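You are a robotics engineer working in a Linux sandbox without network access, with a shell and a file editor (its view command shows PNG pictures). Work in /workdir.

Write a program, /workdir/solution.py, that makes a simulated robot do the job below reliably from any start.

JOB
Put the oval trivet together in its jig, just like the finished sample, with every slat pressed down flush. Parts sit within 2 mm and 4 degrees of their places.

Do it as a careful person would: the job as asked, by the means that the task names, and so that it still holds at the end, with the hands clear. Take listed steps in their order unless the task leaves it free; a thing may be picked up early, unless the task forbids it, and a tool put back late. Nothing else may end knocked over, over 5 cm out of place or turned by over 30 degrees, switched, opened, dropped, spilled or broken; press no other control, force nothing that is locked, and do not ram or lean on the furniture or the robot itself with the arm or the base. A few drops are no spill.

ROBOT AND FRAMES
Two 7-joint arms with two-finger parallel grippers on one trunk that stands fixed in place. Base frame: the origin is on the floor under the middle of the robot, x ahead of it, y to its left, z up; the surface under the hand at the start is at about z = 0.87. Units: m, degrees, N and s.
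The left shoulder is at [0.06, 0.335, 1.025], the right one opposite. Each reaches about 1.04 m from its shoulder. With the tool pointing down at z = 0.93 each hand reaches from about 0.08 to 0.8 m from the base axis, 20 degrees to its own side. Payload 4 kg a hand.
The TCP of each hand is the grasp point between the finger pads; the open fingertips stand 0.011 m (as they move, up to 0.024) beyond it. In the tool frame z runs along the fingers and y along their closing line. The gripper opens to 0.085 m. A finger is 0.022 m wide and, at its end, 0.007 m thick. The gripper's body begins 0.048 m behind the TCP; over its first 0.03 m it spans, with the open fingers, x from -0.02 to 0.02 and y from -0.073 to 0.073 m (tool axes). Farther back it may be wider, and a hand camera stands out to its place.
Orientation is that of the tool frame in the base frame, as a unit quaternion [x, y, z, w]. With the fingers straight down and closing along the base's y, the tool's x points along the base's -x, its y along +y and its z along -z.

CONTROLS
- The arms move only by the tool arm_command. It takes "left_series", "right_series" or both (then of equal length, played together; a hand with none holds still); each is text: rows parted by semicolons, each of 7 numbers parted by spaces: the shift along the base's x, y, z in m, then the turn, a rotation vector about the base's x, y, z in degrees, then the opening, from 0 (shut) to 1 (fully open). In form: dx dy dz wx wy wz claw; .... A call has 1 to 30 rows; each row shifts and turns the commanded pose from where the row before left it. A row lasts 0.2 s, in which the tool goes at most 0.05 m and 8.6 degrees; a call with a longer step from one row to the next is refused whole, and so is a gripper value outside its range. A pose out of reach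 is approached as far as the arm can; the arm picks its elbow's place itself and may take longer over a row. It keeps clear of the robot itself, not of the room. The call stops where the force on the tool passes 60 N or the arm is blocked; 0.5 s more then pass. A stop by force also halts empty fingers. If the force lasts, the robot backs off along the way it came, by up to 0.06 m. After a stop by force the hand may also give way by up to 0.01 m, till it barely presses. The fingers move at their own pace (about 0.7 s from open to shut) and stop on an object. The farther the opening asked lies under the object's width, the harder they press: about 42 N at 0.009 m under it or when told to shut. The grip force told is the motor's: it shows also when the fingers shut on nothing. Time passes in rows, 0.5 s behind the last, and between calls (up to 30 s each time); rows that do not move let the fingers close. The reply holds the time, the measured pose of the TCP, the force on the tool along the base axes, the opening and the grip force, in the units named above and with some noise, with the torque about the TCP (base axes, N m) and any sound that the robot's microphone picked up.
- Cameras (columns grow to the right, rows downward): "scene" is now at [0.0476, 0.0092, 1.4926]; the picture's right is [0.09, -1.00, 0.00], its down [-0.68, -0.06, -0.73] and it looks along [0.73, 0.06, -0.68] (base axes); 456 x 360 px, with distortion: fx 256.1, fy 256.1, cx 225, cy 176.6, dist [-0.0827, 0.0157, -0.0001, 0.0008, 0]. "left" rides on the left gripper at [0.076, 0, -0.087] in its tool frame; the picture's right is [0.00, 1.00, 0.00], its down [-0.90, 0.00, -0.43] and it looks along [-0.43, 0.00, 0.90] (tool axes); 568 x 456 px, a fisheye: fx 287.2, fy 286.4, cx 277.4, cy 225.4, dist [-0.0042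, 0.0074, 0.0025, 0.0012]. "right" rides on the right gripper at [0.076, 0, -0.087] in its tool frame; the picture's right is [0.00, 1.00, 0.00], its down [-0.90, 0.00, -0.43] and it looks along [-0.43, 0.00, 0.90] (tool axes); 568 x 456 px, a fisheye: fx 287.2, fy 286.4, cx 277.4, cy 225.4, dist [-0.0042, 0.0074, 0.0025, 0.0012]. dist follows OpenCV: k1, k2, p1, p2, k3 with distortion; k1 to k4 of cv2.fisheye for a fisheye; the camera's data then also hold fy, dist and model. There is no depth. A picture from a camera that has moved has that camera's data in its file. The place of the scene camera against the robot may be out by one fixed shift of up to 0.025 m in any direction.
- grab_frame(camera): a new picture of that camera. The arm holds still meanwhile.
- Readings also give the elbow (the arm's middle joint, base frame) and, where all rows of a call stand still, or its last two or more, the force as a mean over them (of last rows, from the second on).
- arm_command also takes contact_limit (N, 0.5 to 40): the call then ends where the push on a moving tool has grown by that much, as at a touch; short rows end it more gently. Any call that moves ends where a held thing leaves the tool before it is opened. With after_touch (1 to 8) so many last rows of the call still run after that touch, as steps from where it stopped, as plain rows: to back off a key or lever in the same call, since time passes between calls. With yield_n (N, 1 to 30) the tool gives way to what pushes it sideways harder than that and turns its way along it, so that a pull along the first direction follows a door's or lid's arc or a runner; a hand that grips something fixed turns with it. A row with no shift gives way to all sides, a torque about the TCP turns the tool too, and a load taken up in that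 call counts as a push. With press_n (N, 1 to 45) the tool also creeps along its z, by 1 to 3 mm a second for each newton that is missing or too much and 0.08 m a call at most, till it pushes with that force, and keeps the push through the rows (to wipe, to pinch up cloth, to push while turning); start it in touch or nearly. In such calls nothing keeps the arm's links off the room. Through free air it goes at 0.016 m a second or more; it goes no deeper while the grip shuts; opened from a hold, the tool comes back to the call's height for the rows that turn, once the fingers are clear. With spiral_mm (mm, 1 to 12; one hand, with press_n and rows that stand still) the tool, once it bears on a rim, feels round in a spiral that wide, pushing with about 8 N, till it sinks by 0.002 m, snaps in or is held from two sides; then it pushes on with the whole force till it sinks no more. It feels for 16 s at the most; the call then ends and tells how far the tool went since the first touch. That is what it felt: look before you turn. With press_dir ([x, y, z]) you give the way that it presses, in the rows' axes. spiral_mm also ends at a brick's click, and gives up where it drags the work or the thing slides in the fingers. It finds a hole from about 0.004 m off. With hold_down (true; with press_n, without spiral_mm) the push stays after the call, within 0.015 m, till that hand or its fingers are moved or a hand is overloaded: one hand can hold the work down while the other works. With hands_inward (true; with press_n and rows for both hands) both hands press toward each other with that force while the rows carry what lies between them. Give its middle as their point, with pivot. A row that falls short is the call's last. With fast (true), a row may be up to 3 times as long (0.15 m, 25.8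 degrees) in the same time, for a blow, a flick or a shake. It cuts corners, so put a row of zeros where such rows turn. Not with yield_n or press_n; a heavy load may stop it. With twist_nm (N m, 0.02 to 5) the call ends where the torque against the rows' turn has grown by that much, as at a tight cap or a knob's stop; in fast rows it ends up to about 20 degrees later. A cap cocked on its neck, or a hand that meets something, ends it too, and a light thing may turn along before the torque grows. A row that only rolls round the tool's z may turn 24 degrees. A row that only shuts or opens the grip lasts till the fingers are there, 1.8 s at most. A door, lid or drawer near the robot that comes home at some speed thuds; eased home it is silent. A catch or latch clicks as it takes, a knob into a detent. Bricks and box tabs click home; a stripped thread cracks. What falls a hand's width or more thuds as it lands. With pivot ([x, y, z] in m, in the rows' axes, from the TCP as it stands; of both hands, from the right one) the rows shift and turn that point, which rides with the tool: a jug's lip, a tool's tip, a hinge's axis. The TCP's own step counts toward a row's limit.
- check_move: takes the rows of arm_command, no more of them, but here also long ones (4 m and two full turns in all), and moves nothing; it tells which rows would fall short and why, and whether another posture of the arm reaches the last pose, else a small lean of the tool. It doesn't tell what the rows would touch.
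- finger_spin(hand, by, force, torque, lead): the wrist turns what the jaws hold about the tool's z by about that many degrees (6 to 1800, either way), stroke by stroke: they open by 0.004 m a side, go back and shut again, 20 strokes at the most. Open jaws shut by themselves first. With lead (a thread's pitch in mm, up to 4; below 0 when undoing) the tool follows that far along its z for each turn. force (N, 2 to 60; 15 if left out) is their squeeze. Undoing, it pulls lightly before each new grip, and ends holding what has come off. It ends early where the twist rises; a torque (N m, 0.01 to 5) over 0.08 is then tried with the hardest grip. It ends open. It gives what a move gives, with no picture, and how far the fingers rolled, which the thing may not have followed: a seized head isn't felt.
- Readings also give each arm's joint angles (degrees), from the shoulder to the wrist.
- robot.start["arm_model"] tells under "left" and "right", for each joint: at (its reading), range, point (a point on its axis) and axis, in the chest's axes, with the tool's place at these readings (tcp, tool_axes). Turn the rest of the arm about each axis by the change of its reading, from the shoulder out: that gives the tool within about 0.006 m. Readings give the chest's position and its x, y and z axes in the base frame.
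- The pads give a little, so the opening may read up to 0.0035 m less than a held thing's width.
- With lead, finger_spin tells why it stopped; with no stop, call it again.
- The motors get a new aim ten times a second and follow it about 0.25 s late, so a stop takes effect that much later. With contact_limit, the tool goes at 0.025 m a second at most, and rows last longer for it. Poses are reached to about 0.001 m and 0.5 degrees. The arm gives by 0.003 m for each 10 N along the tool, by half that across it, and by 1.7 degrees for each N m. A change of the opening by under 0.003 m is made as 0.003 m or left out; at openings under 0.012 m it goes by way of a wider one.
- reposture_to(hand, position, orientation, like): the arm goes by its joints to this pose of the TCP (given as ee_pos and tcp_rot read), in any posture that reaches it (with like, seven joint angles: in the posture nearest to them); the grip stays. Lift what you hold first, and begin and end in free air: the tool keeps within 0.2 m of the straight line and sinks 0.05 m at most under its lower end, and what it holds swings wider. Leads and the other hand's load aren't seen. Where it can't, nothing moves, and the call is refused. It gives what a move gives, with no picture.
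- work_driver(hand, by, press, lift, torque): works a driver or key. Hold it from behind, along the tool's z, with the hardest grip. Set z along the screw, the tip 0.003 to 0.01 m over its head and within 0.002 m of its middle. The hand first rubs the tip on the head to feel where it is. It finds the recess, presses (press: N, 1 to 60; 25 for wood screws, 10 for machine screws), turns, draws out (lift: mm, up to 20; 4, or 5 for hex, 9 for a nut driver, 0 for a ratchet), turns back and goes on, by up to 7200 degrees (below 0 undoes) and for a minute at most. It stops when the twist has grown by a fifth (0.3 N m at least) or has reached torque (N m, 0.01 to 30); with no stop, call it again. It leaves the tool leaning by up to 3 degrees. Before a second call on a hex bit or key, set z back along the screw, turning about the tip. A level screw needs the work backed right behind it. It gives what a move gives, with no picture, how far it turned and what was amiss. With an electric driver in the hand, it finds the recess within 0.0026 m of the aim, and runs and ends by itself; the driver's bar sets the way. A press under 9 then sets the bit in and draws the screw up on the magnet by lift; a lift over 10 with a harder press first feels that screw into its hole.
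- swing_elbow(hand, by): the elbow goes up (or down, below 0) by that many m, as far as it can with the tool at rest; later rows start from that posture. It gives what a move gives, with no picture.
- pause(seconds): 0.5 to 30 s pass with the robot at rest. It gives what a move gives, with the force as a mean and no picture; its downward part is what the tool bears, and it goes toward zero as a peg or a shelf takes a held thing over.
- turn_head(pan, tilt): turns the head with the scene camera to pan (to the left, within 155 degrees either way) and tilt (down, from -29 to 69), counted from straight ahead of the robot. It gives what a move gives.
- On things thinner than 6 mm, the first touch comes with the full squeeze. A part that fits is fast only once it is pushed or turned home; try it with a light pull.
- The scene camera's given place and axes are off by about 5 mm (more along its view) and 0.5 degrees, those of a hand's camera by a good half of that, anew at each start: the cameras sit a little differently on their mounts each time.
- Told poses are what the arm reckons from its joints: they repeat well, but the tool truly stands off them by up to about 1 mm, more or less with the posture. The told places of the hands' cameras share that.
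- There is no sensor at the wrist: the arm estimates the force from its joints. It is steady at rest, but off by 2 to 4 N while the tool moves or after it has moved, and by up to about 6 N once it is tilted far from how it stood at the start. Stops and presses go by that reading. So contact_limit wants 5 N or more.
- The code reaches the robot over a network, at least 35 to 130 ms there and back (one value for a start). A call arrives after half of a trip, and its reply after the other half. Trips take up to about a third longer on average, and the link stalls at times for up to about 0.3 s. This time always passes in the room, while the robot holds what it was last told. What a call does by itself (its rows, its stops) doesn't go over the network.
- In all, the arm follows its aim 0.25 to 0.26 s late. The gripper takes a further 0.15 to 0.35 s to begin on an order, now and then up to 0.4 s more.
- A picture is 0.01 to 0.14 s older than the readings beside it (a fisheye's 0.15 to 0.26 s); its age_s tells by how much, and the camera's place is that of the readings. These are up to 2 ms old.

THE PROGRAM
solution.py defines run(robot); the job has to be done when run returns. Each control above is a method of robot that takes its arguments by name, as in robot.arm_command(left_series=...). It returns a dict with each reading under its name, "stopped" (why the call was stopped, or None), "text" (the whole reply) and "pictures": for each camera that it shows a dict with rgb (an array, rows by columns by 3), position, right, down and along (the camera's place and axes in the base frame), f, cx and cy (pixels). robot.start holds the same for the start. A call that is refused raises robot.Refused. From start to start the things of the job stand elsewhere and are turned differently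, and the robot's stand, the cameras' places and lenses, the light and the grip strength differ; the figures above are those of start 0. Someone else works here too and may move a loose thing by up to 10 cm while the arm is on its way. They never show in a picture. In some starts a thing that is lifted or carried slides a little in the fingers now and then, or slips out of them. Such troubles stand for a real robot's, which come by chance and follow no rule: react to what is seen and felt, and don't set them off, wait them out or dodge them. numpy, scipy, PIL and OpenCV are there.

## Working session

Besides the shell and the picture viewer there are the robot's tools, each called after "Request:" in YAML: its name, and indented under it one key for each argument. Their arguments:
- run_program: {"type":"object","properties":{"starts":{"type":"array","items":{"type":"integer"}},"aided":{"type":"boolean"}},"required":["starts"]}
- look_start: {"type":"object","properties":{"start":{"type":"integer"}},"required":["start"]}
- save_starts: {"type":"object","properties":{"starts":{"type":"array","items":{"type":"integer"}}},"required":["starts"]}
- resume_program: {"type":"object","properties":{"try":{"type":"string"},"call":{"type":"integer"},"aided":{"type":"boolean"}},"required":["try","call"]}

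Start 0 reads:
clock: 0.0
left_ee_pos: [0.4148, 0.1983, 1.1513]
left_tcp_rot: [0.0, 1.0, 0.0, 0.0]
left_ft_force: [0.0, 0.0, 0.0]
left_ft_torque: [0.0, 0.0, 0.0]
left_opening: 0.0852
left_finger_force: 0.1
left_joint angles: [1.5, 10.1, -23.5, 76.9, 4.0, 93.8, 155.7]
left_elbow: [0.1319, 0.3342, 1.4389]
right_ee_pos: [0.3557, -0.1232, 1.1991]
right_tcp_rot: [0.0, 1.0, 0.0, 0.0]
right_ft_force: [0.0, 0.0, 0.0]
right_ft_torque: [0.0, 0.0, 0.0]
right_opening: 0.0852
right_finger_force: 0.0
right_joint angles: [31.0, 7.4, -4.6, 70.4, 0.6, 102.1, 144.6]
right_elbow: [0.1089, -0.3069, 1.442]
chest position: [-0.0, -0.0002, 1.0248]
chest axes: [[1.0, 0.0, 0.0], [0.0, 1.0, 0.0], [0.0, 0.0, 1.0]]
head pan, tilt: [5.1, 42.8]
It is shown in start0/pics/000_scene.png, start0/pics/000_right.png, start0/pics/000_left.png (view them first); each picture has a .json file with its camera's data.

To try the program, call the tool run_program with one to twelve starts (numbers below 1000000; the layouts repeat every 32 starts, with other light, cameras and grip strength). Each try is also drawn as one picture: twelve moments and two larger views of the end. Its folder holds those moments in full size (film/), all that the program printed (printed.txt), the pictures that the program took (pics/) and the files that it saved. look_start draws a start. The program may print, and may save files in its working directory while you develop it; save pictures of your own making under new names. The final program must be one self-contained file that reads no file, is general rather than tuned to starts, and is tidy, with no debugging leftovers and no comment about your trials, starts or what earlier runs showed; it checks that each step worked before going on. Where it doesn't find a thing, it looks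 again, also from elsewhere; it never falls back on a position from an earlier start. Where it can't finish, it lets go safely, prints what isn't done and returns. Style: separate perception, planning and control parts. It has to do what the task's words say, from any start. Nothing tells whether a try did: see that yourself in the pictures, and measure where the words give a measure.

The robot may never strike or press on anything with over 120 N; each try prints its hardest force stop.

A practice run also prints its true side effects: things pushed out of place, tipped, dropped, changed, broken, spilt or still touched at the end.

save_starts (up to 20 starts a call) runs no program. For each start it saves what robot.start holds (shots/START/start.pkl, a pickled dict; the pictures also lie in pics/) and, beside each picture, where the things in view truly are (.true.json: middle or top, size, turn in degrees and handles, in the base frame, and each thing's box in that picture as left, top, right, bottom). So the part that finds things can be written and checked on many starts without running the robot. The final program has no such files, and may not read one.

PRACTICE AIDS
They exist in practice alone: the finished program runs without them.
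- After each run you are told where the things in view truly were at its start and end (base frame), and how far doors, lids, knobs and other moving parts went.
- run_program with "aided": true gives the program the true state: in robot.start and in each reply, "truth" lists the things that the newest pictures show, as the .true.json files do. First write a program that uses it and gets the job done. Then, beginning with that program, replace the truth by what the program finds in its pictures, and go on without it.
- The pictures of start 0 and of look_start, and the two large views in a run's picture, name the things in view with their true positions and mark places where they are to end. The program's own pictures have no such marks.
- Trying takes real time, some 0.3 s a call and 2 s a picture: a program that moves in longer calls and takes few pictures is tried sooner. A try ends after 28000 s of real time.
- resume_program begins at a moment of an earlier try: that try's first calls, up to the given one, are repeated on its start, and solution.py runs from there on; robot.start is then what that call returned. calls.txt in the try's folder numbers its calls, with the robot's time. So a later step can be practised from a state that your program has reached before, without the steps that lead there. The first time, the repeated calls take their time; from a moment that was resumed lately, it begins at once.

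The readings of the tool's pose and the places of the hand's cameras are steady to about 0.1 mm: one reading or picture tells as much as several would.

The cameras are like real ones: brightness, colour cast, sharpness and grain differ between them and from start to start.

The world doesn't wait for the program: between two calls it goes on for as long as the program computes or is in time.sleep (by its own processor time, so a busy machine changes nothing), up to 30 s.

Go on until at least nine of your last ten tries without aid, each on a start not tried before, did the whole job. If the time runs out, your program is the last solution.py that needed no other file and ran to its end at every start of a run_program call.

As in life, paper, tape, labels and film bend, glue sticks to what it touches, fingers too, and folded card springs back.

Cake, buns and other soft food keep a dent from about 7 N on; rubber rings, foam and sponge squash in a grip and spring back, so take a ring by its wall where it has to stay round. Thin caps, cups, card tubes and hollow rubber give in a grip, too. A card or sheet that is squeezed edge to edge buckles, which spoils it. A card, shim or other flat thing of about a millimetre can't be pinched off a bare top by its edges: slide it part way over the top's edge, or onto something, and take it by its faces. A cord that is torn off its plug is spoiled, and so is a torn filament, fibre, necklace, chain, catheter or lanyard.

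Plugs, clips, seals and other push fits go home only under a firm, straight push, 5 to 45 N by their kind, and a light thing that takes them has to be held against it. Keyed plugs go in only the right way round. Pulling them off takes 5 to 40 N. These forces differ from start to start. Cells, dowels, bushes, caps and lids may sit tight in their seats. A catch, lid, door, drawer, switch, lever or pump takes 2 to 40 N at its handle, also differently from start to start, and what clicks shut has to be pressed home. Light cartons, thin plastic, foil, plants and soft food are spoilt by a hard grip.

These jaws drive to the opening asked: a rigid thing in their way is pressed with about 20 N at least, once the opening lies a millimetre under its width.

```bash
cd /workdir; ls -laR . | head -50; cat start0/pics/*.json; nproc; python3 -c "import cv2, scipy, numpy, sys; print(cv2.__version__, scipy.__version__, numpy.__version__, sys.version)"
```

```text
.:
total 16
drwxr-xr-x  4 agent agent 4096 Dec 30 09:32 .
drwxr-xr-x 22 root  root  4096 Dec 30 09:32 ..
drwxr-xr-x  2 agent agent 4096 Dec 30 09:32 pics
drwxr-xr-x  3 agent agent 4096 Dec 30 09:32 start0

./pics:
total 8
drwxr-xr-x 2 agent agent 4096 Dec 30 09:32 .
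drwxr-xr-x 4 agent agent 4096 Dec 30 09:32 ..

./start0:
total 12
drwxr-xr-x 3 agent agent 4096 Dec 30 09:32 .
drwxr-xr-x 4 agent agent 4096 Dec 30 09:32 ..
drwxr-xr-x 2 agent agent 4096 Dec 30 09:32 pics

./start0/pics:
total 928
drwxr-xr-x 2 agent agent   4096 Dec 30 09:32 .
drwxr-xr-x 3 agent agent   4096 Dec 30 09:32 ..
-rw-r--r-- 1 agent agent    267 Jan  1  1970 000_left.json
-rw-r--r-- 1 agent agent 315476 Jan  1  1970 000_left.png
-rw-r--r-- 1 agent agent    272 Jan  1  1970 000_right.json
-rw-r--r-- 1 agent agent 363850 Jan  1  1970 000_right.png
-rw-r--r-- 1 agent agent    277 Jan  1  1970 000_scene.json
-rw-r--r-- 1 agent agent 245759 Jan  1  1970 000_scene.png
{"position": [0.3377, 0.1983, 1.2382], "right": [0.001, 1.0, 0.0006], "down": [0.9026, -0.0012, 0.4305], "along": [0.4305, 0.0, -0.9026], "f": 287.2, "cx": 277.4, "cy": 225.4, "fy": 286.4, "dist": [-0.0042, 0.0074, 0.0025, 0.0012], "model": "fisheye", "age_s": 0.205}{"position": [0.2807, -0.1236, 1.2856], "right": [0.0009, 1.0, 0.0011], "down": [0.9026, -0.0012, 0.4305], "along": [0.4305, 0.0006, -0.9026], "f": 287.2, "cx": 277.4, "cy": 225.4, "fy": 286.4, "dist": [-0.0042, 0.0074, 0.0025, 0.0012], "model": "fisheye", "age_s": 0.212}{"position": [0.0476, 0.0092, 1.4926], "right": [0.0884, -0.9961, 0.0], "down": [-0.6764, -0.0601, -0.7341], "along": [0.7312, 0.0649, -0.6791], "f": 256.1, "cx": 225.0, "cy": 176.6, "fy": 256.1, "dist": [-0.0827, 0.0157, -0.0001, 0.0008, 0], "model": "radial", "age_s": 0.052}2
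4.12.0 1.16.1 2.3.5 3.13.15 (main, Aug  5 2026, 12:25:43) [GCC 15.3.0]
```

View /workdir/start0/pics/000_scene.png

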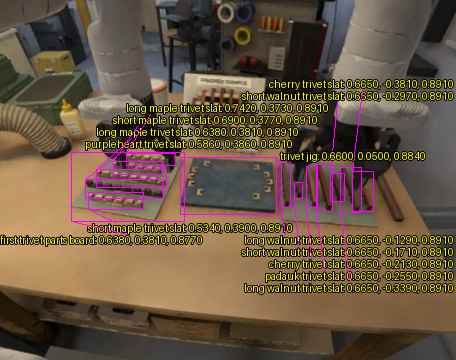

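View /workdir/start0/pics/000_right.png

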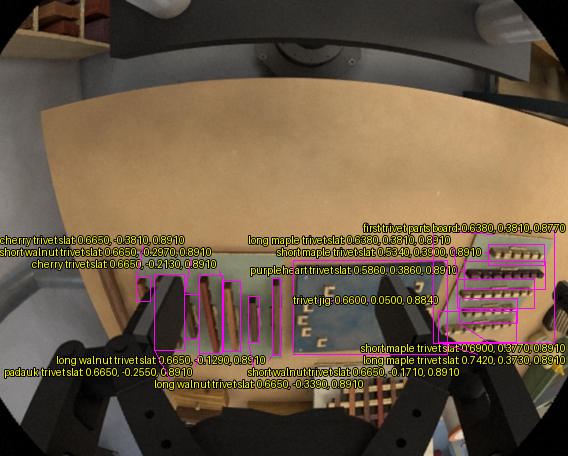

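View /workdir/start0/pics/000_left.png

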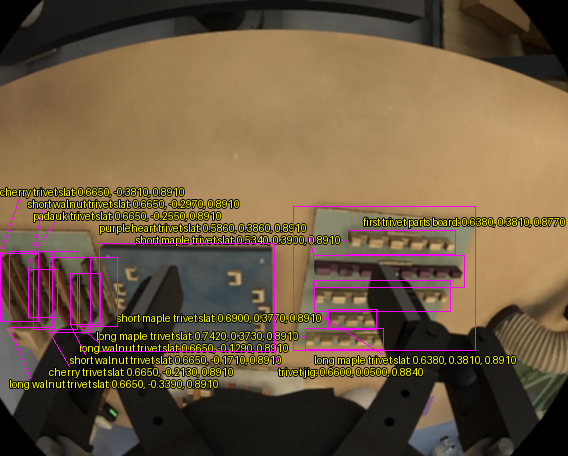

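Request:
save_starts:
  starts: [0,1,2,3,4,5,6,7,8,9,10,11,12,13,14,15]

```text
shots/0: start.pkl, pics/000_scene.true.json, pics/000_right.true.json, pics/000_left.true.json
shots/1: start.pkl, pics/000_scene.true.json, pics/000_right.true.json, pics/000_left.true.json
shots/2: start.pkl, pics/000_scene.true.json, pics/000_right.true.json, pics/000_left.true.json
shots/3: start.pkl, pics/000_scene.true.json, pics/000_right.true.json, pics/000_left.true.json
shots/4: start.pkl, pics/000_scene.true.json, pics/000_right.true.json, pics/000_left.true.json
shots/5: start.pkl, pics/000_scene.true.json, pics/000_right.true.json, pics/000_left.true.json
shots/6: start.pkl, pics/000_scene.true.json, pics/000_right.true.json, pics/000_left.true.json
shots/7: start.pkl, pics/000_scene.true.json, pics/000_right.true.json, pics/000_left.true.json
shots/8: start.pkl, pics/000_scene.true.json, pics/000_right.true.json, pics/000_left.true.json
shots/9: start.pkl, pics/000_scene.true.json, pics/000_right.true.json, pics/000_left.true.json
shots/10: start.pkl, pics/000_scene.true.json, pics/000_right.true.json, pics/000_left.true.json
shots/11: start.pkl, pics/000_scene.true.json, pics/000_right.true.json, pics/000_left.true.json
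shots/12: start.pkl, pics/000_scene.true.json, pics/000_right.true.json, pics/000_left.true.json
shots/13: start.pkl, pics/000_scene.true.json, pics/000_right.true.json, pics/000_left.true.json
shots/14: start.pkl, pics/000_scene.true.json, pics/000_right.true.json, pics/000_left.true.json
shots/15: start.pkl, pics/000_scene.true.json, pics/000_right.true.json, pics/000_left.true.json
```

Request:
look_start:
  start: 1

```text
clock: 0.0
left_ee_pos: [0.3764, 0.265, 1.1766]
left_tcp_rot: [-0.001, 1.0, 0.0, 0.001]
left_ft_force: [0.0, 0.0, 0.0]
left_ft_torque: [0.0, 0.0, 0.0]
left_opening: 0.0851
left_finger_force: 0.1
left_joint angles: [123.2, -28.9, 69.9, 82.6, 28.3, 106.1, 132.5]
left_elbow: [0.177, 0.4911, 1.3959]
right_ee_pos: [0.4449, -0.1158, 1.0922]
right_tcp_rot: [0.0, 1.0, 0.0, 0.0]
right_ft_force: [0.0, 0.0, 0.0]
right_ft_torque: [0.0, 0.0, 0.0]
right_opening: 0.0851
right_finger_force: 0.0
right_joint angles: [9.5, 20.1, -29.0, 76.0, 9.6, 86.3, 142.4]
right_elbow: [0.2011, -0.313, 1.4209]
chest position: [0.0001, 0.0, 1.0248]
chest axes: [[1.0, -0.0002, 0.0], [0.0002, 1.0, 0.0], [0.0, 0.0, 1.0]]
head pan, tilt: [5.7, 45.9]
pictures: runs/002_start1/pics/000_scene.png, runs/002_start1/pics/000_right.png, runs/002_start1/pics/000_left.png
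```

```bash
cd /workdir; ls shots/0 shots/0/pics; cat shots/0/pics/000_scene.true.json; echo; python3 -c "
import pickle
s=pickle.load(open('shots/0/start.pkl','rb'))
for k,v in s.items():
    if k=='pictures':
        for c,p in v.items(): print(c,{a:(b if a!='rgb' else b.shape) for a,b in p.items()})
    else: print(repr(k),repr(v))
"
```

```text
shots/0:
pics
start.pkl

shots/0/pics:
000_left.json
000_left.png
000_left.true.json
000_right.json
000_right.png
000_right.true.json
000_scene.json
000_scene.png
000_scene.true.json
{"time_s": 0.0, "things": [{"name": "short maple trivet slat", "centre": [0.534, 0.39, 0.891], "size": [0.176, 0.012, 0.024], "yaw": -95.0, "tilt": 0, "foot_top_z": [0.879, 0.903], "box": [88, 192, 143, 209]}, {"name": "purpleheart trivet slat", "centre": [0.586, 0.386, 0.891], "size": [0.262, 0.012, 0.024], "yaw": -95.0, "tilt": 0, "foot_top_z": [0.879, 0.903], "box": [85, 179, 163, 198]}, {"name": "long maple trivet slat", "centre": [0.638, 0.381, 0.891], "size": [0.244, 0.012, 0.024], "yaw": -95.0, "tilt": 0, "foot_top_z": [0.879, 0.903], "box": [96, 169, 166, 187]}, {"name": "short maple trivet slat", "centre": [0.69, 0.377, 0.891], "size": [0.176, 0.012, 0.024], "yaw": -95.0, "tilt": 0, "foot_top_z": [0.879, 0.903], "box": [113, 161, 162, 174]}, {"name": "long maple trivet slat", "centre": [0.742, 0.373, 0.891], "size": [0.244, 0.012, 0.024], "yaw": -95.0, "tilt": 0, "foot_top_z": [0.879, 0.903], "box": [126, 153, 175, 165]}, {"name": "long walnut trivet slat", "centre": [0.665, -0.129, 0.891], "size": [0.184, 0.012, 0.024], "yaw": 0.0, "tilt": 0, "foot_top_z": [0.879, 0.903], "box": [281, 162, 290, 207]}, {"name": "short walnut trivet slat", "centre": [0.665, -0.171, 0.891], "size": [0.104, 0.012, 0.024], "yaw": 0.0, "tilt": 0, "foot_top_z":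 [0.879, 0.903], "box": [294, 182, 302, 198]}, {"name": "cherry trivet slat", "centre": [0.665, -0.213, 0.891], "size": [0.168, 0.012, 0.024], "yaw": 0.0, "tilt": 0, "foot_top_z": [0.879, 0.903], "box": [306, 166, 317, 207]}, {"name": "padauk trivet slat", "centre": [0.665, -0.255, 0.891], "size": [0.19, 0.012, 0.024], "yaw": 0.0, "tilt": 0, "foot_top_z": [0.879, 0.903], "box": [316, 164, 332, 211]}, {"name": "short walnut trivet slat", "centre": [0.665, -0.297, 0.891], "size": [0.104, 0.012, 0.024], "yaw": 0.0, "tilt": 0, "foot_top_z": [0.879, 0.903], "box": [330, 173, 344, 201]}, {"name": "long walnut trivet slat", "centre": [0.665, -0.339, 0.891], "size": [0.184, 0.012, 0.024], "yaw": 0.0, "tilt": 0, "foot_top_z": [0.879, 0.903], "box": [340, 167, 361, 212]}, {"name": "cherry trivet slat", "centre": [0.665, -0.381, 0.891], "size": [0.168, 0.012, 0.024], "yaw": 0.0, "tilt": 0, "foot_top_z": [0.879, 0.903], "box": [352, 171, 373, 211]}, {"name": "trivet jig", "centre": [0.66, 0.05, 0.884], "size": [0.286, 0.22, 0.029], "yaw": -90.0, "tilt": 0, "foot_top_z": [0.87, 0.899], "box": [180, 157, 276, 214]}, {"name": "first trivet parts board", "centre": [0.638, 0.381, 0.877], "size": [0.28, 0.28, 0.015], "yaw": -95.0, "tilt": 0, "foot_top_z": [0.87, 0.885], "box": [71, 152, 184, 221]}]}
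'stopped' None
'text' 'clock: 0.0\nleft_ee_pos: [0.4148, 0.1983, 1.1513]\nleft_tcp_rot: [0.0, 1.0, 0.0, 0.0]\nleft_ft_force: [0.0, 0.0, 0.0]\nleft_ft_torque: [0.0, 0.0, 0.0]\nleft_opening: 0.0852\nleft_finger_force: 0.1\nleft_joint angles: [1.5, 10.1, -23.5, 76.9, 4.0, 93.8, 155.7]\nleft_elbow: [0.1319, 0.3342, 1.4389]\nright_ee_pos: [0.3557, -0.1232, 1.1991]\nright_tcp_rot: [0.0, 1.0, 0.0, 0.0]\nright_ft_force: [0.0, 0.0, 0.0]\nright_ft_torque: [0.0, 0.0, 0.0]\nright_opening: 0.0852\nright_finger_force: 0.0\nright_joint angles: [31.0, 7.4, -4.6, 70.4, 0.6, 102.1, 144.6]\nright_elbow: [0.1089, -0.3069, 1.442]\nchest position: [-0.0, -0.0002, 1.0248]\nchest axes: [[1.0, 0.0, 0.0], [0.0, 1.0, 0.0], [0.0, 0.0, 1.0]]\nhead pan, tilt: [5.1, 42.8]'
'clock' 0.0
'left_ee_pos' [0.4148, 0.1983, 1.1513]
'left_tcp_rot' [0.0, 1.0, 0.0, 0.0]
'left_ft_force' [0.0, 0.0, 0.0]
'left_ft_torque' [0.0, 0.0, 0.0]
'left_opening' 0.0852
'left_finger_force' 0.1
'left_joint angles' [1.5, 10.1, -23.5, 76.9, 4.0, 93.8, 155.7]
'left_elbow' [0.1319, 0.3342, 1.4389]
'right_ee_pos' [0.3557, -0.1232, 1.1991]
'right_tcp_rot' [0.0, 1.0, 0.0, 0.0]
'right_ft_force' [0.0, 0.0, 0.0]
'right_ft_torque' [0.0, 0.0, 0.0]
'right_opening' 0.0852
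'right_finger_force' 0.0
'right_joint angles' [31.0, 7.4, -4.6, 70.4, 0.6, 102.1, 144.6]
'right_elbow' [0.1089, -0.3069, 1.442]
'chest position' [-0.0, -0.0002, 1.0248]
'chest axes' [[1.0, 0.0, 0.0], [0.0, 1.0, 0.0], [0.0, 0.0, 1.0]]
'head pan, tilt' [5.1, 42.8]
scene {'position': array([0.0476, 0.0092, 1.4926]), 'right': array([ 0.0884, -0.9961,  0.    ]), 'down': array([-0.6764, -0.0601, -0.7341]), 'along': array([ 0.7312,  0.0649, -0.6791]), 'f': 256.1, 'cx': 225.0, 'cy': 176.6, 'fy': 256.1, 'dist': array([-0.0827,  0.0157, -0.0001,  0.0008,  0.    ]), 'model': 'radial', 'age_s': 0.052, 'rgb': (360, 456, 3)}
right {'position': array([ 0.2807, -0.1236,  1.2856]), 'right': array([9.0e-04, 1.0e+00, 1.1e-03]), 'down': array([ 0.9026, -0.0012,  0.4305]), 'along': array([ 4.305e-01,  6.000e-04, -9.026e-01]), 'f': 287.2, 'cx': 277.4, 'cy': 225.4, 'fy': 286.4, 'dist': array([-0.0042,  0.0074,  0.0025,  0.0012]), 'model': 'fisheye', 'age_s': 0.212, 'rgb': (456, 568, 3)}
left {'position': array([0.3377, 0.1983, 1.2382]), 'right': array([1.e-03, 1.e+00, 6.e-04]), 'down': array([ 0.9026, -0.0012,  0.4305]), 'along': array([ 0.4305,  0.    , -0.9026]), 'f': 287.2, 'cx': 277.4, 'cy': 225.4, 'fy': 286.4, 'dist': array([-0.0042,  0.0074,  0.0025,  0.0012]), 'model': 'fisheye', 'age_s': 0.205, 'rgb': (456, 568, 3)}
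'arm_model' {'left': {'at': [1.47, 10.13, -23.49, 76.87, 4.02, 93.77, 155.66], 'range': [[-175.0, 175.0], [-126.0, 126.0], [-175.0, 175.0], [2.0, 145.0], [-175.0, 175.0], [-117.0, 117.0], [-175.0, 175.0]], 'point': [[0.06, 0.33, -0.1284], [0.0601, 0.3354, 0.0], [0.0973, 0.3408, 0.2071], [0.1316, 0.3341, 0.4146], [0.3184, 0.2425, 0.4289], [0.4147, 0.1987, 0.436], [0.4147, 0.1985, 0.2685]], 'axis': [[0.0, 0.0, -1.0], [0.0257, 0.9997, 0.0], [0.1758, -0.0045, 0.9844], [0.4158, 0.9068, -0.0701], [0.9089, -0.4116, 0.0664], [0.4125, 0.9109, -0.0002], [0.0005, -0.0004, -1.0]], 'slides': [False, False, False, False, False, False, False], 'tcp': [0.4147, 0.1984, 0.1265], 'tool_axes': [[-1.0, 0.0004, -0.0005], [0.0004, 1.0, -0.0004], [0.0005, -0.0004, -1.0]]}, 'right': {'at': [31.01, 7.41, -4.56, 70.43, 0.61, 102.13, 144.56], 'range': [[-175.0, 175.0], [-126.0, 126.0], [-175.0, 175.0], [2.0, 145.0], [-175.0, 175.0], [-117.0, 117.0], [-175.0, 175.0]], 'point': [[0.06, -0.33, -0.1284], [0.0628, -0.3346, 0.0], [0.0893, -0.3261, 0.2086], [0.1089, -0.3069, 0.4173], [0.2712, -0.1837, 0.4614], [0.3555, -0.1236, 0.4837], [0.3556, -0.1234, 0.3163]], 'axis': [[0.0, 0.0, 1.0], [-0.5151, 0.8571, 0.0], [-0.1106, -0.0665, -0.9916], [-0.581, 0.8138, 0.0103], [-0.7968, -0.5662, -0.211], [-0.5793, 0.8152, -0.0001], [-0.0008, -0.0004, 1.0]], 'slides': [False, False, False, False, False, False, False], 'tcp': [0.3557, -0.1233, 0.1742], 'tool_axes': [[-1.0, 0.0007, -0.0008], [0.0007, 1.0, 0.0004], [0.0008, 0.0004, -1.0]]}}
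```

```bash
cd /workdir; mkdir -p v; python3 -c "
import pickle,cv2,numpy as np
ims=[]
for i in range(16):
    s=pickle.load(open(f'shots/{i}/start.pkl','rb'))
    ims.append(s['pictures']['scene']['rgb'][...,::-1])
for k in range(2):
    m=np.vstack([np.hstack(ims[k*8+j*4:k*8+j*4+4]) for j in range(2)])
    cv2.imwrite(f'v/scenes{k}.png',m)
cv2.imwrite('v/s0.png',cv2.resize(ims[0][50:260,40:420],None,fx=4,fy=4,interpolation=cv2.INTER_CUBIC))
"
```

```text
(no output)
```

View /workdir/v/scenes0.png

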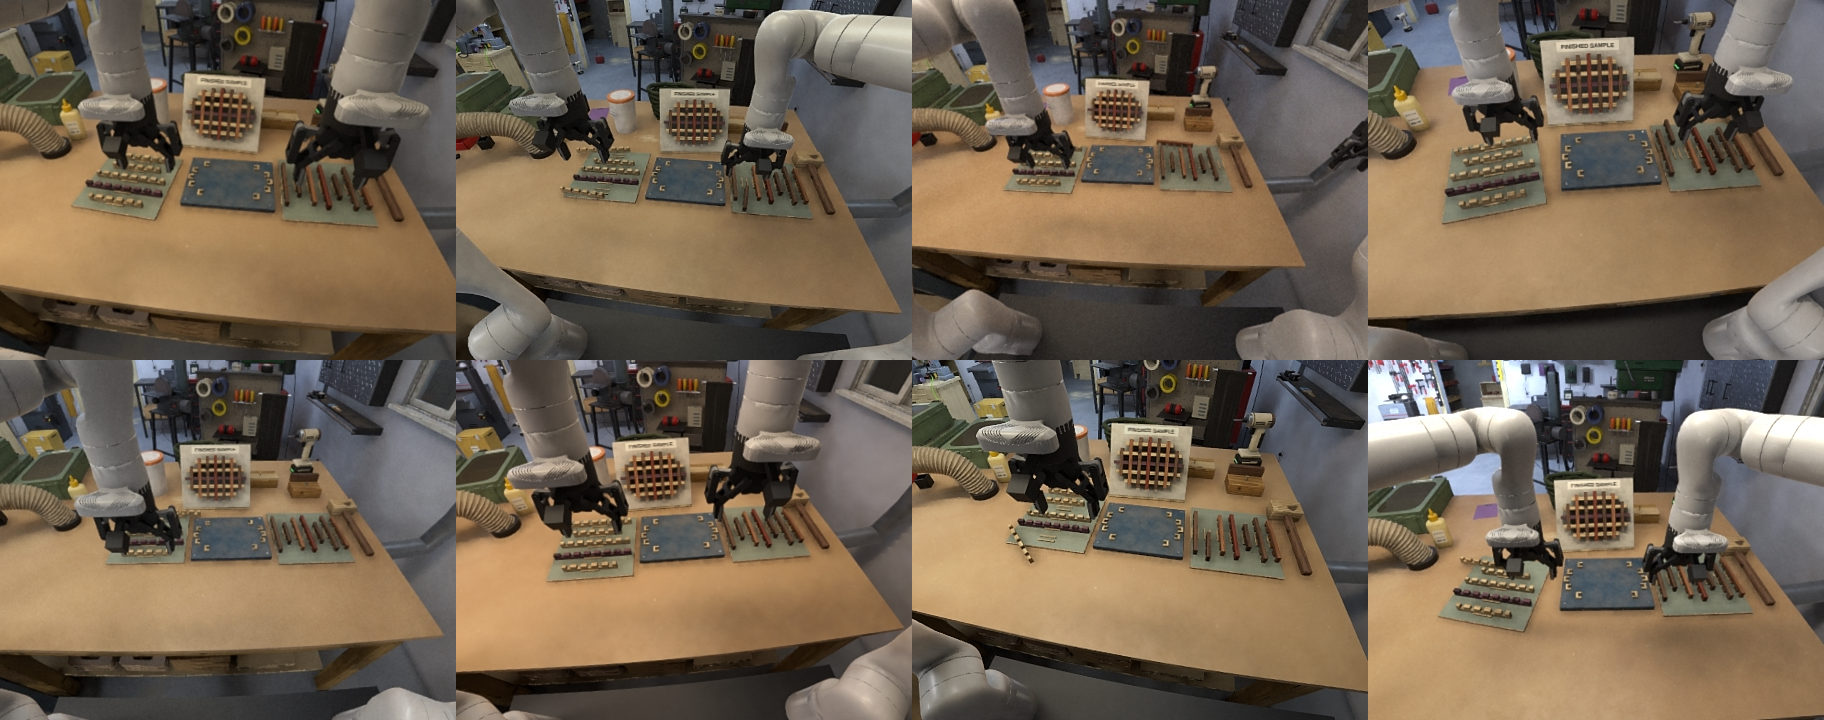

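View /workdir/v/s0.png

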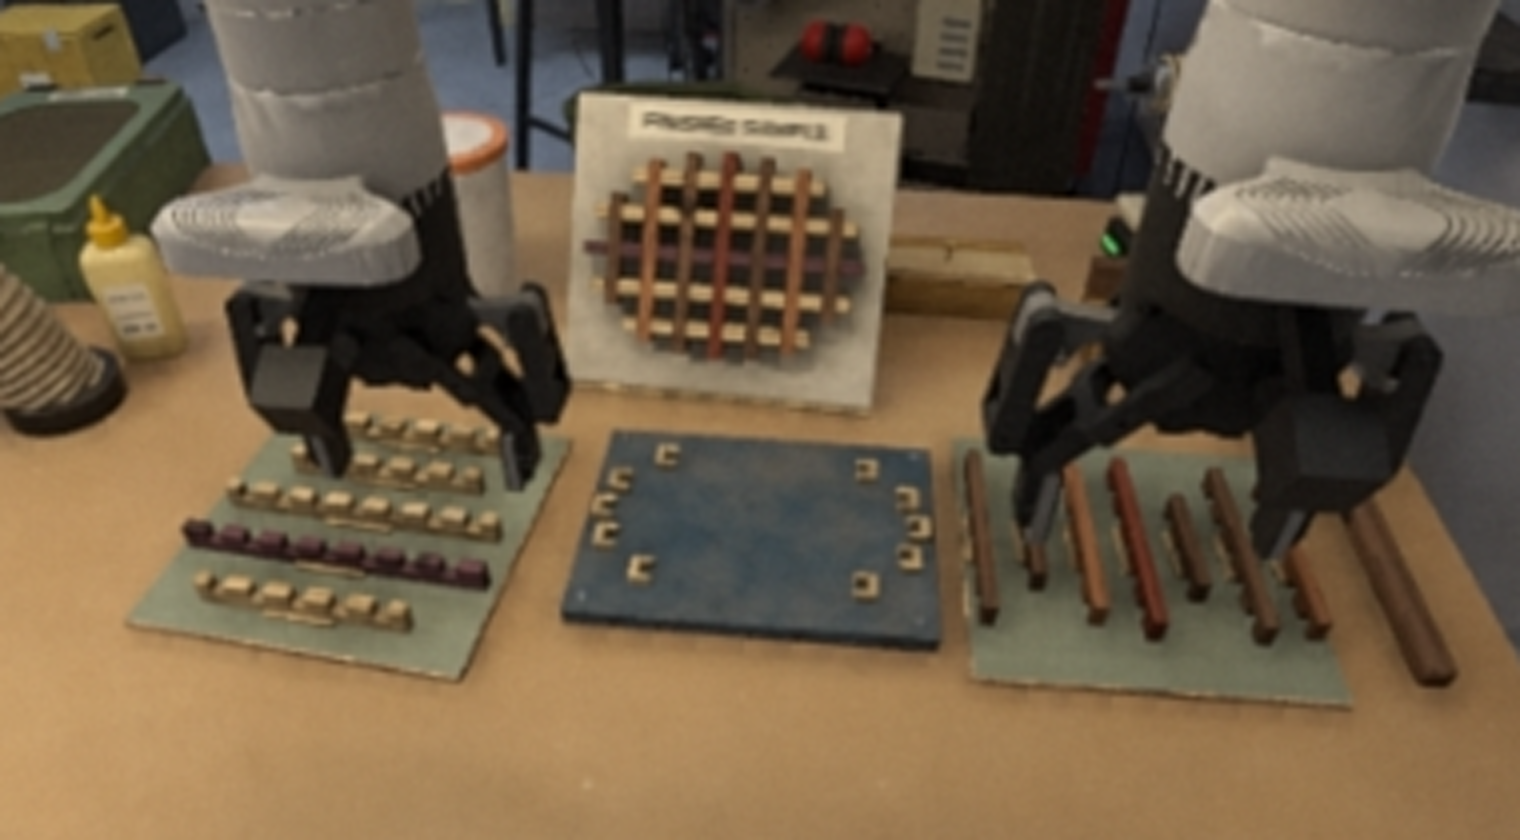

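```bash
cd /workdir; python3 -c "
import json,pickle
for i in range(16):
    th={}
    for c in ['scene','left','right']:
        for t in json.load(open(f'shots/{i}/pics/000_{c}.true.json'))['things']:
            th[(t['name'],tuple(t['centre']))]=t
    s=pickle.load(open(f'shots/{i}/start.pkl','rb'))
    print('---',i,s['left_ee_pos'],s['right_ee_pos'],s['chest position'],s['head pan, tilt'])
    for t in th.values():
        ex={k:v for k,v in t.items() if k not in ('name','centre','size','yaw','tilt','foot_top_z','box')}
        print('  ',t['name'].replace(' trivet slat','')[:26].ljust(16),t['centre'],t['size'],t['yaw'],t['tilt'],ex if ex else '')
" | head -130
```

```text
--- 0 [0.4148, 0.1983, 1.1513] [0.3557, -0.1232, 1.1991] [-0.0, -0.0002, 1.0248] [5.1, 42.8]
   short maple      [0.534, 0.39, 0.891] [0.176, 0.012, 0.024] -95.0 0 
   purpleheart      [0.586, 0.386, 0.891] [0.262, 0.012, 0.024] -95.0 0 
   long maple       [0.638, 0.381, 0.891] [0.244, 0.012, 0.024] -95.0 0 
   short maple      [0.69, 0.377, 0.891] [0.176, 0.012, 0.024] -95.0 0 
   long maple       [0.742, 0.373, 0.891] [0.244, 0.012, 0.024] -95.0 0 
   long walnut      [0.665, -0.129, 0.891] [0.184, 0.012, 0.024] 0.0 0 
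   short walnut     [0.665, -0.171, 0.891] [0.104, 0.012, 0.024] 0.0 0 
   cherry           [0.665, -0.213, 0.891] [0.168, 0.012, 0.024] 0.0 0 
   padauk           [0.665, -0.255, 0.891] [0.19, 0.012, 0.024] 0.0 0 
   short walnut     [0.665, -0.297, 0.891] [0.104, 0.012, 0.024] 0.0 0 
   long walnut      [0.665, -0.339, 0.891] [0.184, 0.012, 0.024] 0.0 0 
   cherry           [0.665, -0.381, 0.891] [0.168, 0.012, 0.024] 0.0 0 
   trivet jig       [0.66, 0.05, 0.884] [0.286, 0.22, 0.029] -90.0 0 
   first trivet parts board [0.638, 0.381, 0.877] [0.28, 0.28, 0.015] -95.0 0 
--- 1 [0.3764, 0.265, 1.1766] [0.4449, -0.1158, 1.0922] [0.0001, 0.0, 1.0248] [5.7, 45.9]
   short maple      [0.493, 0.432, 0.891] [0.176, 0.012, 0.024] -94.0 0 
   purpleheart      [0.565, 0.366, 0.891] [0.262, 0.012, 0.024] -89.0 0 
   long maple       [0.617, 0.366, 0.891] [0.244, 0.012, 0.024] -89.0 0 
   short maple      [0.669, 0.367, 0.891] [0.176, 0.012, 0.024] -89.0 0 
   long maple       [0.744, 0.445, 0.891] [0.244, 0.012, 0.024] 97.0 0 
   long walnut      [0.615, -0.129, 0.891] [0.184, 0.012, 0.024] 0.0 0 
   short walnut     [0.532, -0.165, 0.891] [0.104, 0.012, 0.024] -10.0 0 
   cherry           [0.615, -0.213, 0.891] [0.168, 0.012, 0.024] 0.0 0 
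   padauk           [0.615, -0.255, 0.891] [0.19, 0.012, 0.024] 0.0 0 
   short walnut     [0.615, -0.297, 0.891] [0.104, 0.012, 0.024] 0.0 0 
   long walnut      [0.615, -0.339, 0.891] [0.184, 0.012, 0.024] 0.0 0 
   cherry           [0.615, -0.381, 0.891] [0.168, 0.012, 0.024] 0.0 0 
   second trivet parts board [0.615, -0.255, 0.877] [0.28, 0.28, 0.015] -90.0 0 
   trivet jig       [0.61, 0.05, 0.884] [0.286, 0.22, 0.029] -90.0 0 
   first trivet parts board [0.617, 0.366, 0.877] [0.28, 0.28, 0.015] -89.0 0 
--- 2 [0.3939, 0.2384, 1.1252] [0.4538, -0.5939, 1.0928] [0.0001, 0.0001, 1.0248] [2.7, 47.2]
   short maple      [0.529, 0.407, 0.891] [0.176, 0.012, 0.024] -90.0 0 
   purpleheart      [0.581, 0.407, 0.891] [0.262, 0.012, 0.024] -90.0 0 
   long maple       [0.633, 0.406, 0.891] [0.244, 0.012, 0.024] -90.0 0 
   short maple      [0.685, 0.406, 0.891] [0.176, 0.012, 0.024] -90.0 0 
   long maple       [0.737, 0.405, 0.891] [0.244, 0.012, 0.024] -90.0 0 
   long walnut      [0.665, -0.079, 0.891] [0.184, 0.012, 0.024] 0.0 0 
   short walnut     [0.665, -0.121, 0.891] [0.104, 0.012, 0.024] 0.0 0 
   cherry           [0.665, -0.163, 0.891] [0.168, 0.012, 0.024] 0.0 0 
   padauk           [0.665, -0.205, 0.891] [0.19, 0.012, 0.024] 0.0 0 
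   short walnut     [0.665, -0.247, 0.891] [0.104, 0.012, 0.024] 0.0 0 
   long walnut      [0.665, -0.289, 0.891] [0.184, 0.012, 0.024] 0.0 0 
   cherry           [0.793, -0.142, 0.891] [0.168, 0.012, 0.024] -96.0 0 
   first trivet parts board [0.633, 0.406, 0.877] [0.28, 0.28, 0.015] -90.0 0 
   trivet jig       [0.66, 0.1, 0.884] [0.286, 0.22, 0.029] -90.0 0 
   wooden mallet    [0.698, -0.41, 0.89] [0.11, 0.3, 0.052] -88.0 4 
--- 3 [0.4417, 0.1278, 1.0924] [0.3793, -0.2612, 1.1289] [0.0, 0.0, 1.025] [-4.8, 51.9]
   short maple      [0.427, 0.226, 0.891] [0.176, 0.012, 0.024] -81.0 0 
   purpleheart      [0.478, 0.234, 0.891] [0.262, 0.012, 0.024] -81.0 0 
   long maple       [0.53, 0.242, 0.891] [0.244, 0.012, 0.024] -81.0 0 
   short maple      [0.581, 0.25, 0.891] [0.176, 0.012, 0.024] -81.0 0 
   long maple       [0.632, 0.258, 0.891] [0.244, 0.012, 0.024] -81.0 0 
   long walnut      [0.561, -0.277, 0.891] [0.184, 0.012, 0.024] -1.0 0 
   short walnut     [0.648, -0.317, 0.891] [0.104, 0.012, 0.024] 178.0 0 
   cherry           [0.56, -0.361, 0.891] [0.168, 0.012, 0.024] -1.0 0 
   padauk           [0.56, -0.403, 0.891] [0.19, 0.012, 0.024] -1.0 0 
   short walnut     [0.559, -0.445, 0.891] [0.104, 0.012, 0.024] -1.0 0 
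   long walnut      [0.559, -0.487, 0.891] [0.184, 0.012, 0.024] -1.0 0 
   cherry           [0.558, -0.529, 0.891] [0.168, 0.012, 0.024] -1.0 0 
   first trivet parts board [0.53, 0.242, 0.877] [0.28, 0.28, 0.015] -81.0 0 
   trivet jig       [0.56, -0.1, 0.884] [0.286, 0.22, 0.029] -90.0 0 
   second trivet parts board [0.56, -0.403, 0.877] [0.28, 0.28, 0.015] -91.0 0 
   finished sample  [0.803, -0.063, 0.99] [0.3, 0.152, 0.241] -90.0 0 
--- 4 [0.351, 0.1349, 1.1613] [0.2923, -0.5915, 1.171] [-0.0, 0.0001, 1.0249] [-2.1, 44.7]
   short maple      [0.578, 0.255, 0.891] [0.176, 0.012, 0.024] -90.0 0 
   purpleheart      [0.63, 0.255, 0.891] [0.262, 0.012, 0.024] -90.0 0 
   long maple       [0.682, 0.255, 0.891] [0.244, 0.012, 0.024] -90.0 0 
   short maple      [0.805, 0.156, 0.891] [0.176, 0.012, 0.024] 86.0 0 
   long maple       [0.786, 0.254, 0.891] [0.244, 0.012, 0.024] -90.0 0 
   long walnut      [0.665, -0.229, 0.891] [0.184, 0.012, 0.024] 0.0 0 
   short walnut     [0.665, -0.271, 0.891] [0.104, 0.012, 0.024] 0.0 0 
   cherry           [0.665, -0.313, 0.891] [0.168, 0.012, 0.024] 0.0 0 
   padauk           [0.665, -0.355, 0.891] [0.19, 0.012, 0.024] 0.0 0 
   short walnut     [0.665, -0.397, 0.891] [0.104, 0.012, 0.024] 0.0 0 
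   long walnut      [0.665, -0.439, 0.891] [0.184, 0.012, 0.024] 0.0 0 
   cherry           [0.665, -0.481, 0.891] [0.168, 0.012, 0.024] 0.0 0 Traceback (most recent call last):
  File "<string>", line 12, in <module>
    print('  ',t['name'].replace(' trivet slat','')[:26].ljust(16),t['centre'],t['size'],t['yaw'],t['tilt'],ex if ex else '')
                                                                               ~^^^^^^^^
KeyError: 'size'
```

View /workdir/v/scenes1.png

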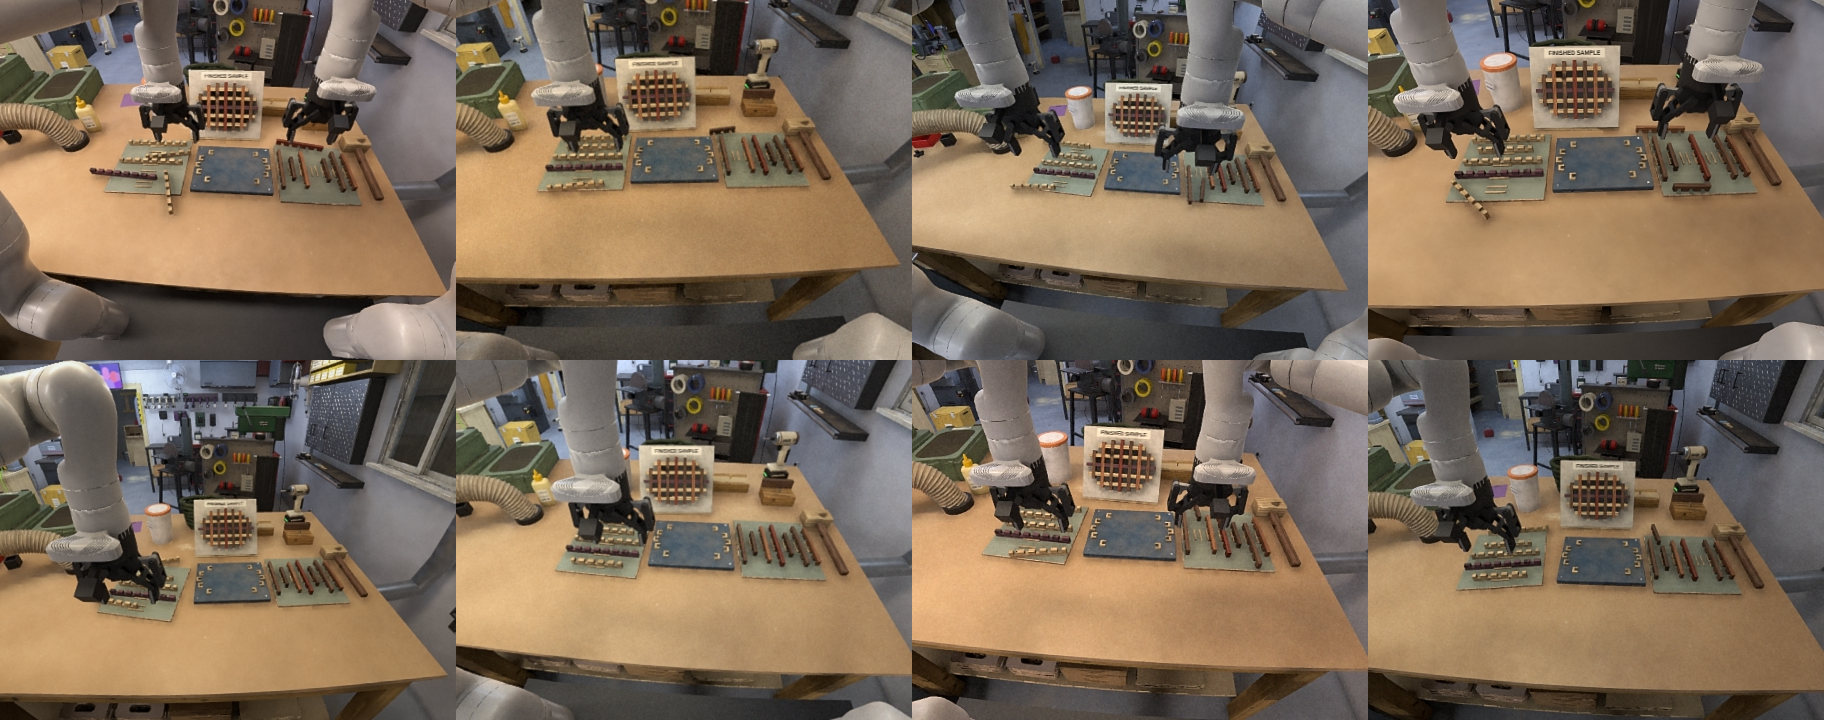

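```bash
cd /workdir; python3 -c "
import json,pickle
ab={'short maple':'sm','long maple':'lm','purpleheart':'ph','long walnut':'lw','short walnut':'sw','cherry':'ch','padauk':'pk'}
seen=set()
for i in range(4,16):
    th={}
    for c in ['scene','left','right']:
        for t in json.load(open(f'shots/{i}/pics/000_{c}.true.json'))['things']:
            th[(t['name'],tuple(t.get('centre',[0])))]=t
    s=pickle.load(open(f'shots/{i}/start.pkl','rb'))
    print('---',i,s['left_ee_pos'],s['right_ee_pos'],s['head pan, tilt'])
    o=[]
    for t in th.values():
        n=t['name'].replace(' trivet slat','')
        if 'size' not in t:
            if n not in seen: print(t); seen.add(n)
            continue
        o.append('%s(%.3f %.3f %.3f %d%s)'%(ab.get(n,n[:14]),*t['centre'],t['yaw'],' tilt%d'%t['tilt'] if t['tilt'] else ''))
    print(' '.join(o).replace(' 0.891',''))
"
```

```text
--- 4 [0.351, 0.1349, 1.1613] [0.2923, -0.5915, 1.171] [-2.1, 44.7]
{'name': 'air filter door', 'centre': [0.249, -0.89, 1.33], 'handles': [[0.092, -0.846, 1.33]], 'moves': 'turns', 'axis': [0.0, 0.0, -1.0], 'pivot': [0.45, -0.882, 1.2], 'now': 0.0, 'shut_open': [0.0, 110.0], 'box': [-27, 390, -3, 426]}
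sm(0.578 0.255 -90) ph(0.630 0.255 -90) lm(0.682 0.255 -90) sm(0.805 0.156 86) lm(0.786 0.254 -90) lw(0.665 -0.229 0) sw(0.665 -0.271 0) ch(0.665 -0.313 0) pk(0.665 -0.355 0) sw(0.665 -0.397 0) lw(0.665 -0.439 0) ch(0.665 -0.481 0)
--- 5 [0.3521, 0.1333, 1.1849] [0.3462, -0.1475, 1.2047] [-5.0, 46.6]
sm(0.489 0.252 -90) ph(0.541 0.253 -90) lm(0.593 0.253 -90) sm(0.645 0.253 -90) lm(0.697 0.253 -90) lw(0.615 -0.229 0) sw(0.615 -0.271 0) ch(0.615 -0.313 0) pk(0.615 -0.355 0) sw(0.615 -0.397 0) lw(0.615 -0.439 0) ch(0.615 -0.481 0) first trivet p(0.593 0.253 0.877 -90) trivet jig(0.610 -0.050 0.884 -90)
--- 6 [0.3264, 0.1876, 1.1962] [0.4662, -0.5766, 1.1294] [9.5, 46.9]
sm(0.473 0.482 49 tilt8) ph(0.563 0.405 -90) lm(0.615 0.405 -90) sm(0.752 0.419 -93) lm(0.695 0.457 90) lw(0.615 -0.079 0) sw(0.555 -0.119 -2) ch(0.615 -0.163 0) pk(0.615 -0.205 0) sw(0.615 -0.247 0) lw(0.615 -0.289 0) ch(0.615 -0.331 0) wooden mallet(0.648 -0.410 0.890 -88 tilt4) trivet jig(0.610 0.100 0.884 -90)
--- 7 [0.44, 0.1315, 1.0923] [0.4208, -0.1861, 1.0934] [-0.6, 37.2]
sm(0.487 0.319 -100) ph(0.538 0.311 -100) lm(0.590 0.302 -100) sm(0.641 0.293 -100) lm(0.689 0.363 78) lw(0.615 -0.229 0) sw(0.615 -0.271 0) ch(0.615 -0.313 0) pk(0.615 -0.355 0) sw(0.615 -0.397 0) lw(0.615 -0.439 0) ch(0.615 -0.481 0) first trivet p(0.590 0.302 0.877 -100) trivet jig(0.610 -0.050 0.884 -90) second trivet (0.615 -0.355 0.877 -90)
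--- 8 [0.4376, 0.1413, 1.1268] [0.4236, -0.1788, 1.1531] [3.6, 50.9]
sm(0.439 0.214 18) ph(0.501 0.401 -93) lm(0.571 0.314 -89) sm(0.611 0.253 -78) lm(0.675 0.315 -89) lw(0.565 -0.179 0) sw(0.565 -0.221 0) ch(0.565 -0.263 0) pk(0.698 -0.270 -99) sw(0.565 -0.347 0) lw(0.565 -0.389 0) ch(0.565 -0.431 0) trivet jig(0.560 0.000 0.884 -90) first trivet p(0.571 0.314 0.877 -89) second trivet (0.565 -0.305 0.877 -90) finished sampl(0.807 0.040 0.990 -89)
--- 9 [0.43, 0.1627, 1.1392] [0.3173, -0.5645, 1.1376] [-1.5, 47.6]
sm(0.532 0.313 -84) ph(0.613 0.305 -90) lm(0.665 0.305 -90) sm(0.717 0.305 -90) lm(0.769 0.305 -90) lw(0.665 -0.179 0) sw(0.804 -0.192 -79) ch(0.665 -0.263 0) pk(0.665 -0.305 0) sw(0.665 -0.347 0) lw(0.665 -0.389 0) ch(0.665 -0.431 0) first trivet p(0.665 0.305 0.877 -90) trivet jig(0.660 0.000 0.884 -90)
--- 10 [0.3749, 0.2667, 1.1976] [0.3708, -0.0651, 1.1785] [5.8, 45.1]
sm(0.526 0.467 95) ph(0.607 0.370 -93) lm(0.659 0.368 -93) sm(0.711 0.366 -93) lm(0.800 0.431 -95) lw(0.596 -0.127 -2) sw(0.567 -0.173 -10) ch(0.665 -0.213 0) pk(0.665 -0.255 0) sw(0.665 -0.297 0) lw(0.665 -0.339 0) ch(0.665 -0.381 0) trivet jig(0.660 0.050 0.884 -90) first trivet p(0.659 0.368 0.877 -93)
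--- 11 [0.4111, 0.2064, 1.1237] [0.4168, -0.1938, 1.1523] [-1.6, 48.9]
sm(0.476 0.321 47) ph(0.563 0.255 -90) lm(0.615 0.255 -90) sm(0.667 0.255 -90) lm(0.719 0.255 -90) lw(0.615 -0.229 0) sw(0.615 -0.271 0) ch(0.750 -0.261 87) pk(0.615 -0.355 0) sw(0.491 -0.297 -92) lw(0.615 -0.439 0) ch(0.615 -0.481 0) first trivet p(0.615 0.255 0.877 -90) trivet jig(0.610 -0.050 0.884 -90) second trivet (0.615 -0.355 0.877 -90)
--- 12 [0.3376, 0.1653, 1.1999] [0.3064, -0.5752, 1.0921] [-2.2, 31.4]
sm(0.597 0.378 79) ph(0.632 0.290 -99) lm(0.684 0.282 -99) sm(0.735 0.274 -99) lm(0.825 0.296 -76) lw(0.715 -0.229 0) sw(0.715 -0.271 0) ch(0.715 -0.313 0) pk(0.715 -0.355 0) sw(0.715 -0.397 0) lw(0.715 -0.439 0) ch(0.715 -0.481 0)
--- 13 [0.3458, 0.1473, 1.1615] [0.3174, -0.5659, 1.1624] [3.3, 44.6]
sm(0.490 0.313 -92) ph(0.542 0.311 -92) lm(0.594 0.309 -92) sm(0.646 0.307 -92) lm(0.698 0.305 -92) lw(0.615 -0.179 0) sw(0.615 -0.221 0) ch(0.615 -0.263 0) pk(0.615 -0.305 0) sw(0.615 -0.347 0) lw(0.615 -0.389 0) ch(0.615 -0.431 0) first trivet p(0.594 0.309 0.877 -92) trivet jig(0.610 0.000 0.884 -90)
--- 14 [0.4073, 0.2136, 1.1327] [0.4465, -0.1102, 1.1256] [3.8, 44.5]
sm(0.542 0.331 98) ph(0.612 0.377 -94) lm(0.664 0.373 -94) sm(0.716 0.370 -94) lm(0.768 0.366 -94) lw(0.665 -0.129 0) sw(0.788 -0.180 -176) ch(0.665 -0.213 0) pk(0.665 -0.255 0) sw(0.665 -0.297 0) lw(0.624 -0.339 0) ch(0.665 -0.381 0) trivet jig(0.660 0.050 0.884 -90) second trivet (0.665 -0.255 0.877 -90) first trivet p(0.664 0.373 0.877 -94)
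--- 15 [0.399, 0.2277, 1.169] [0.3322, -0.5504, 1.1655] [2.1, 39.6]
sm(0.557 0.331 -82) ph(0.608 0.338 -82) lm(0.660 0.345 -82) sm(0.711 0.352 -82) lm(0.799 0.337 -80) lw(0.665 -0.179 0) sw(0.665 -0.221 0) ch(0.665 -0.263 0) pk(0.665 -0.305 0) sw(0.796 -0.210 -175) lw(0.665 -0.389 0) ch(0.665 -0.431 0) first trivet p(0.660 0.345 0.877 -82)
```

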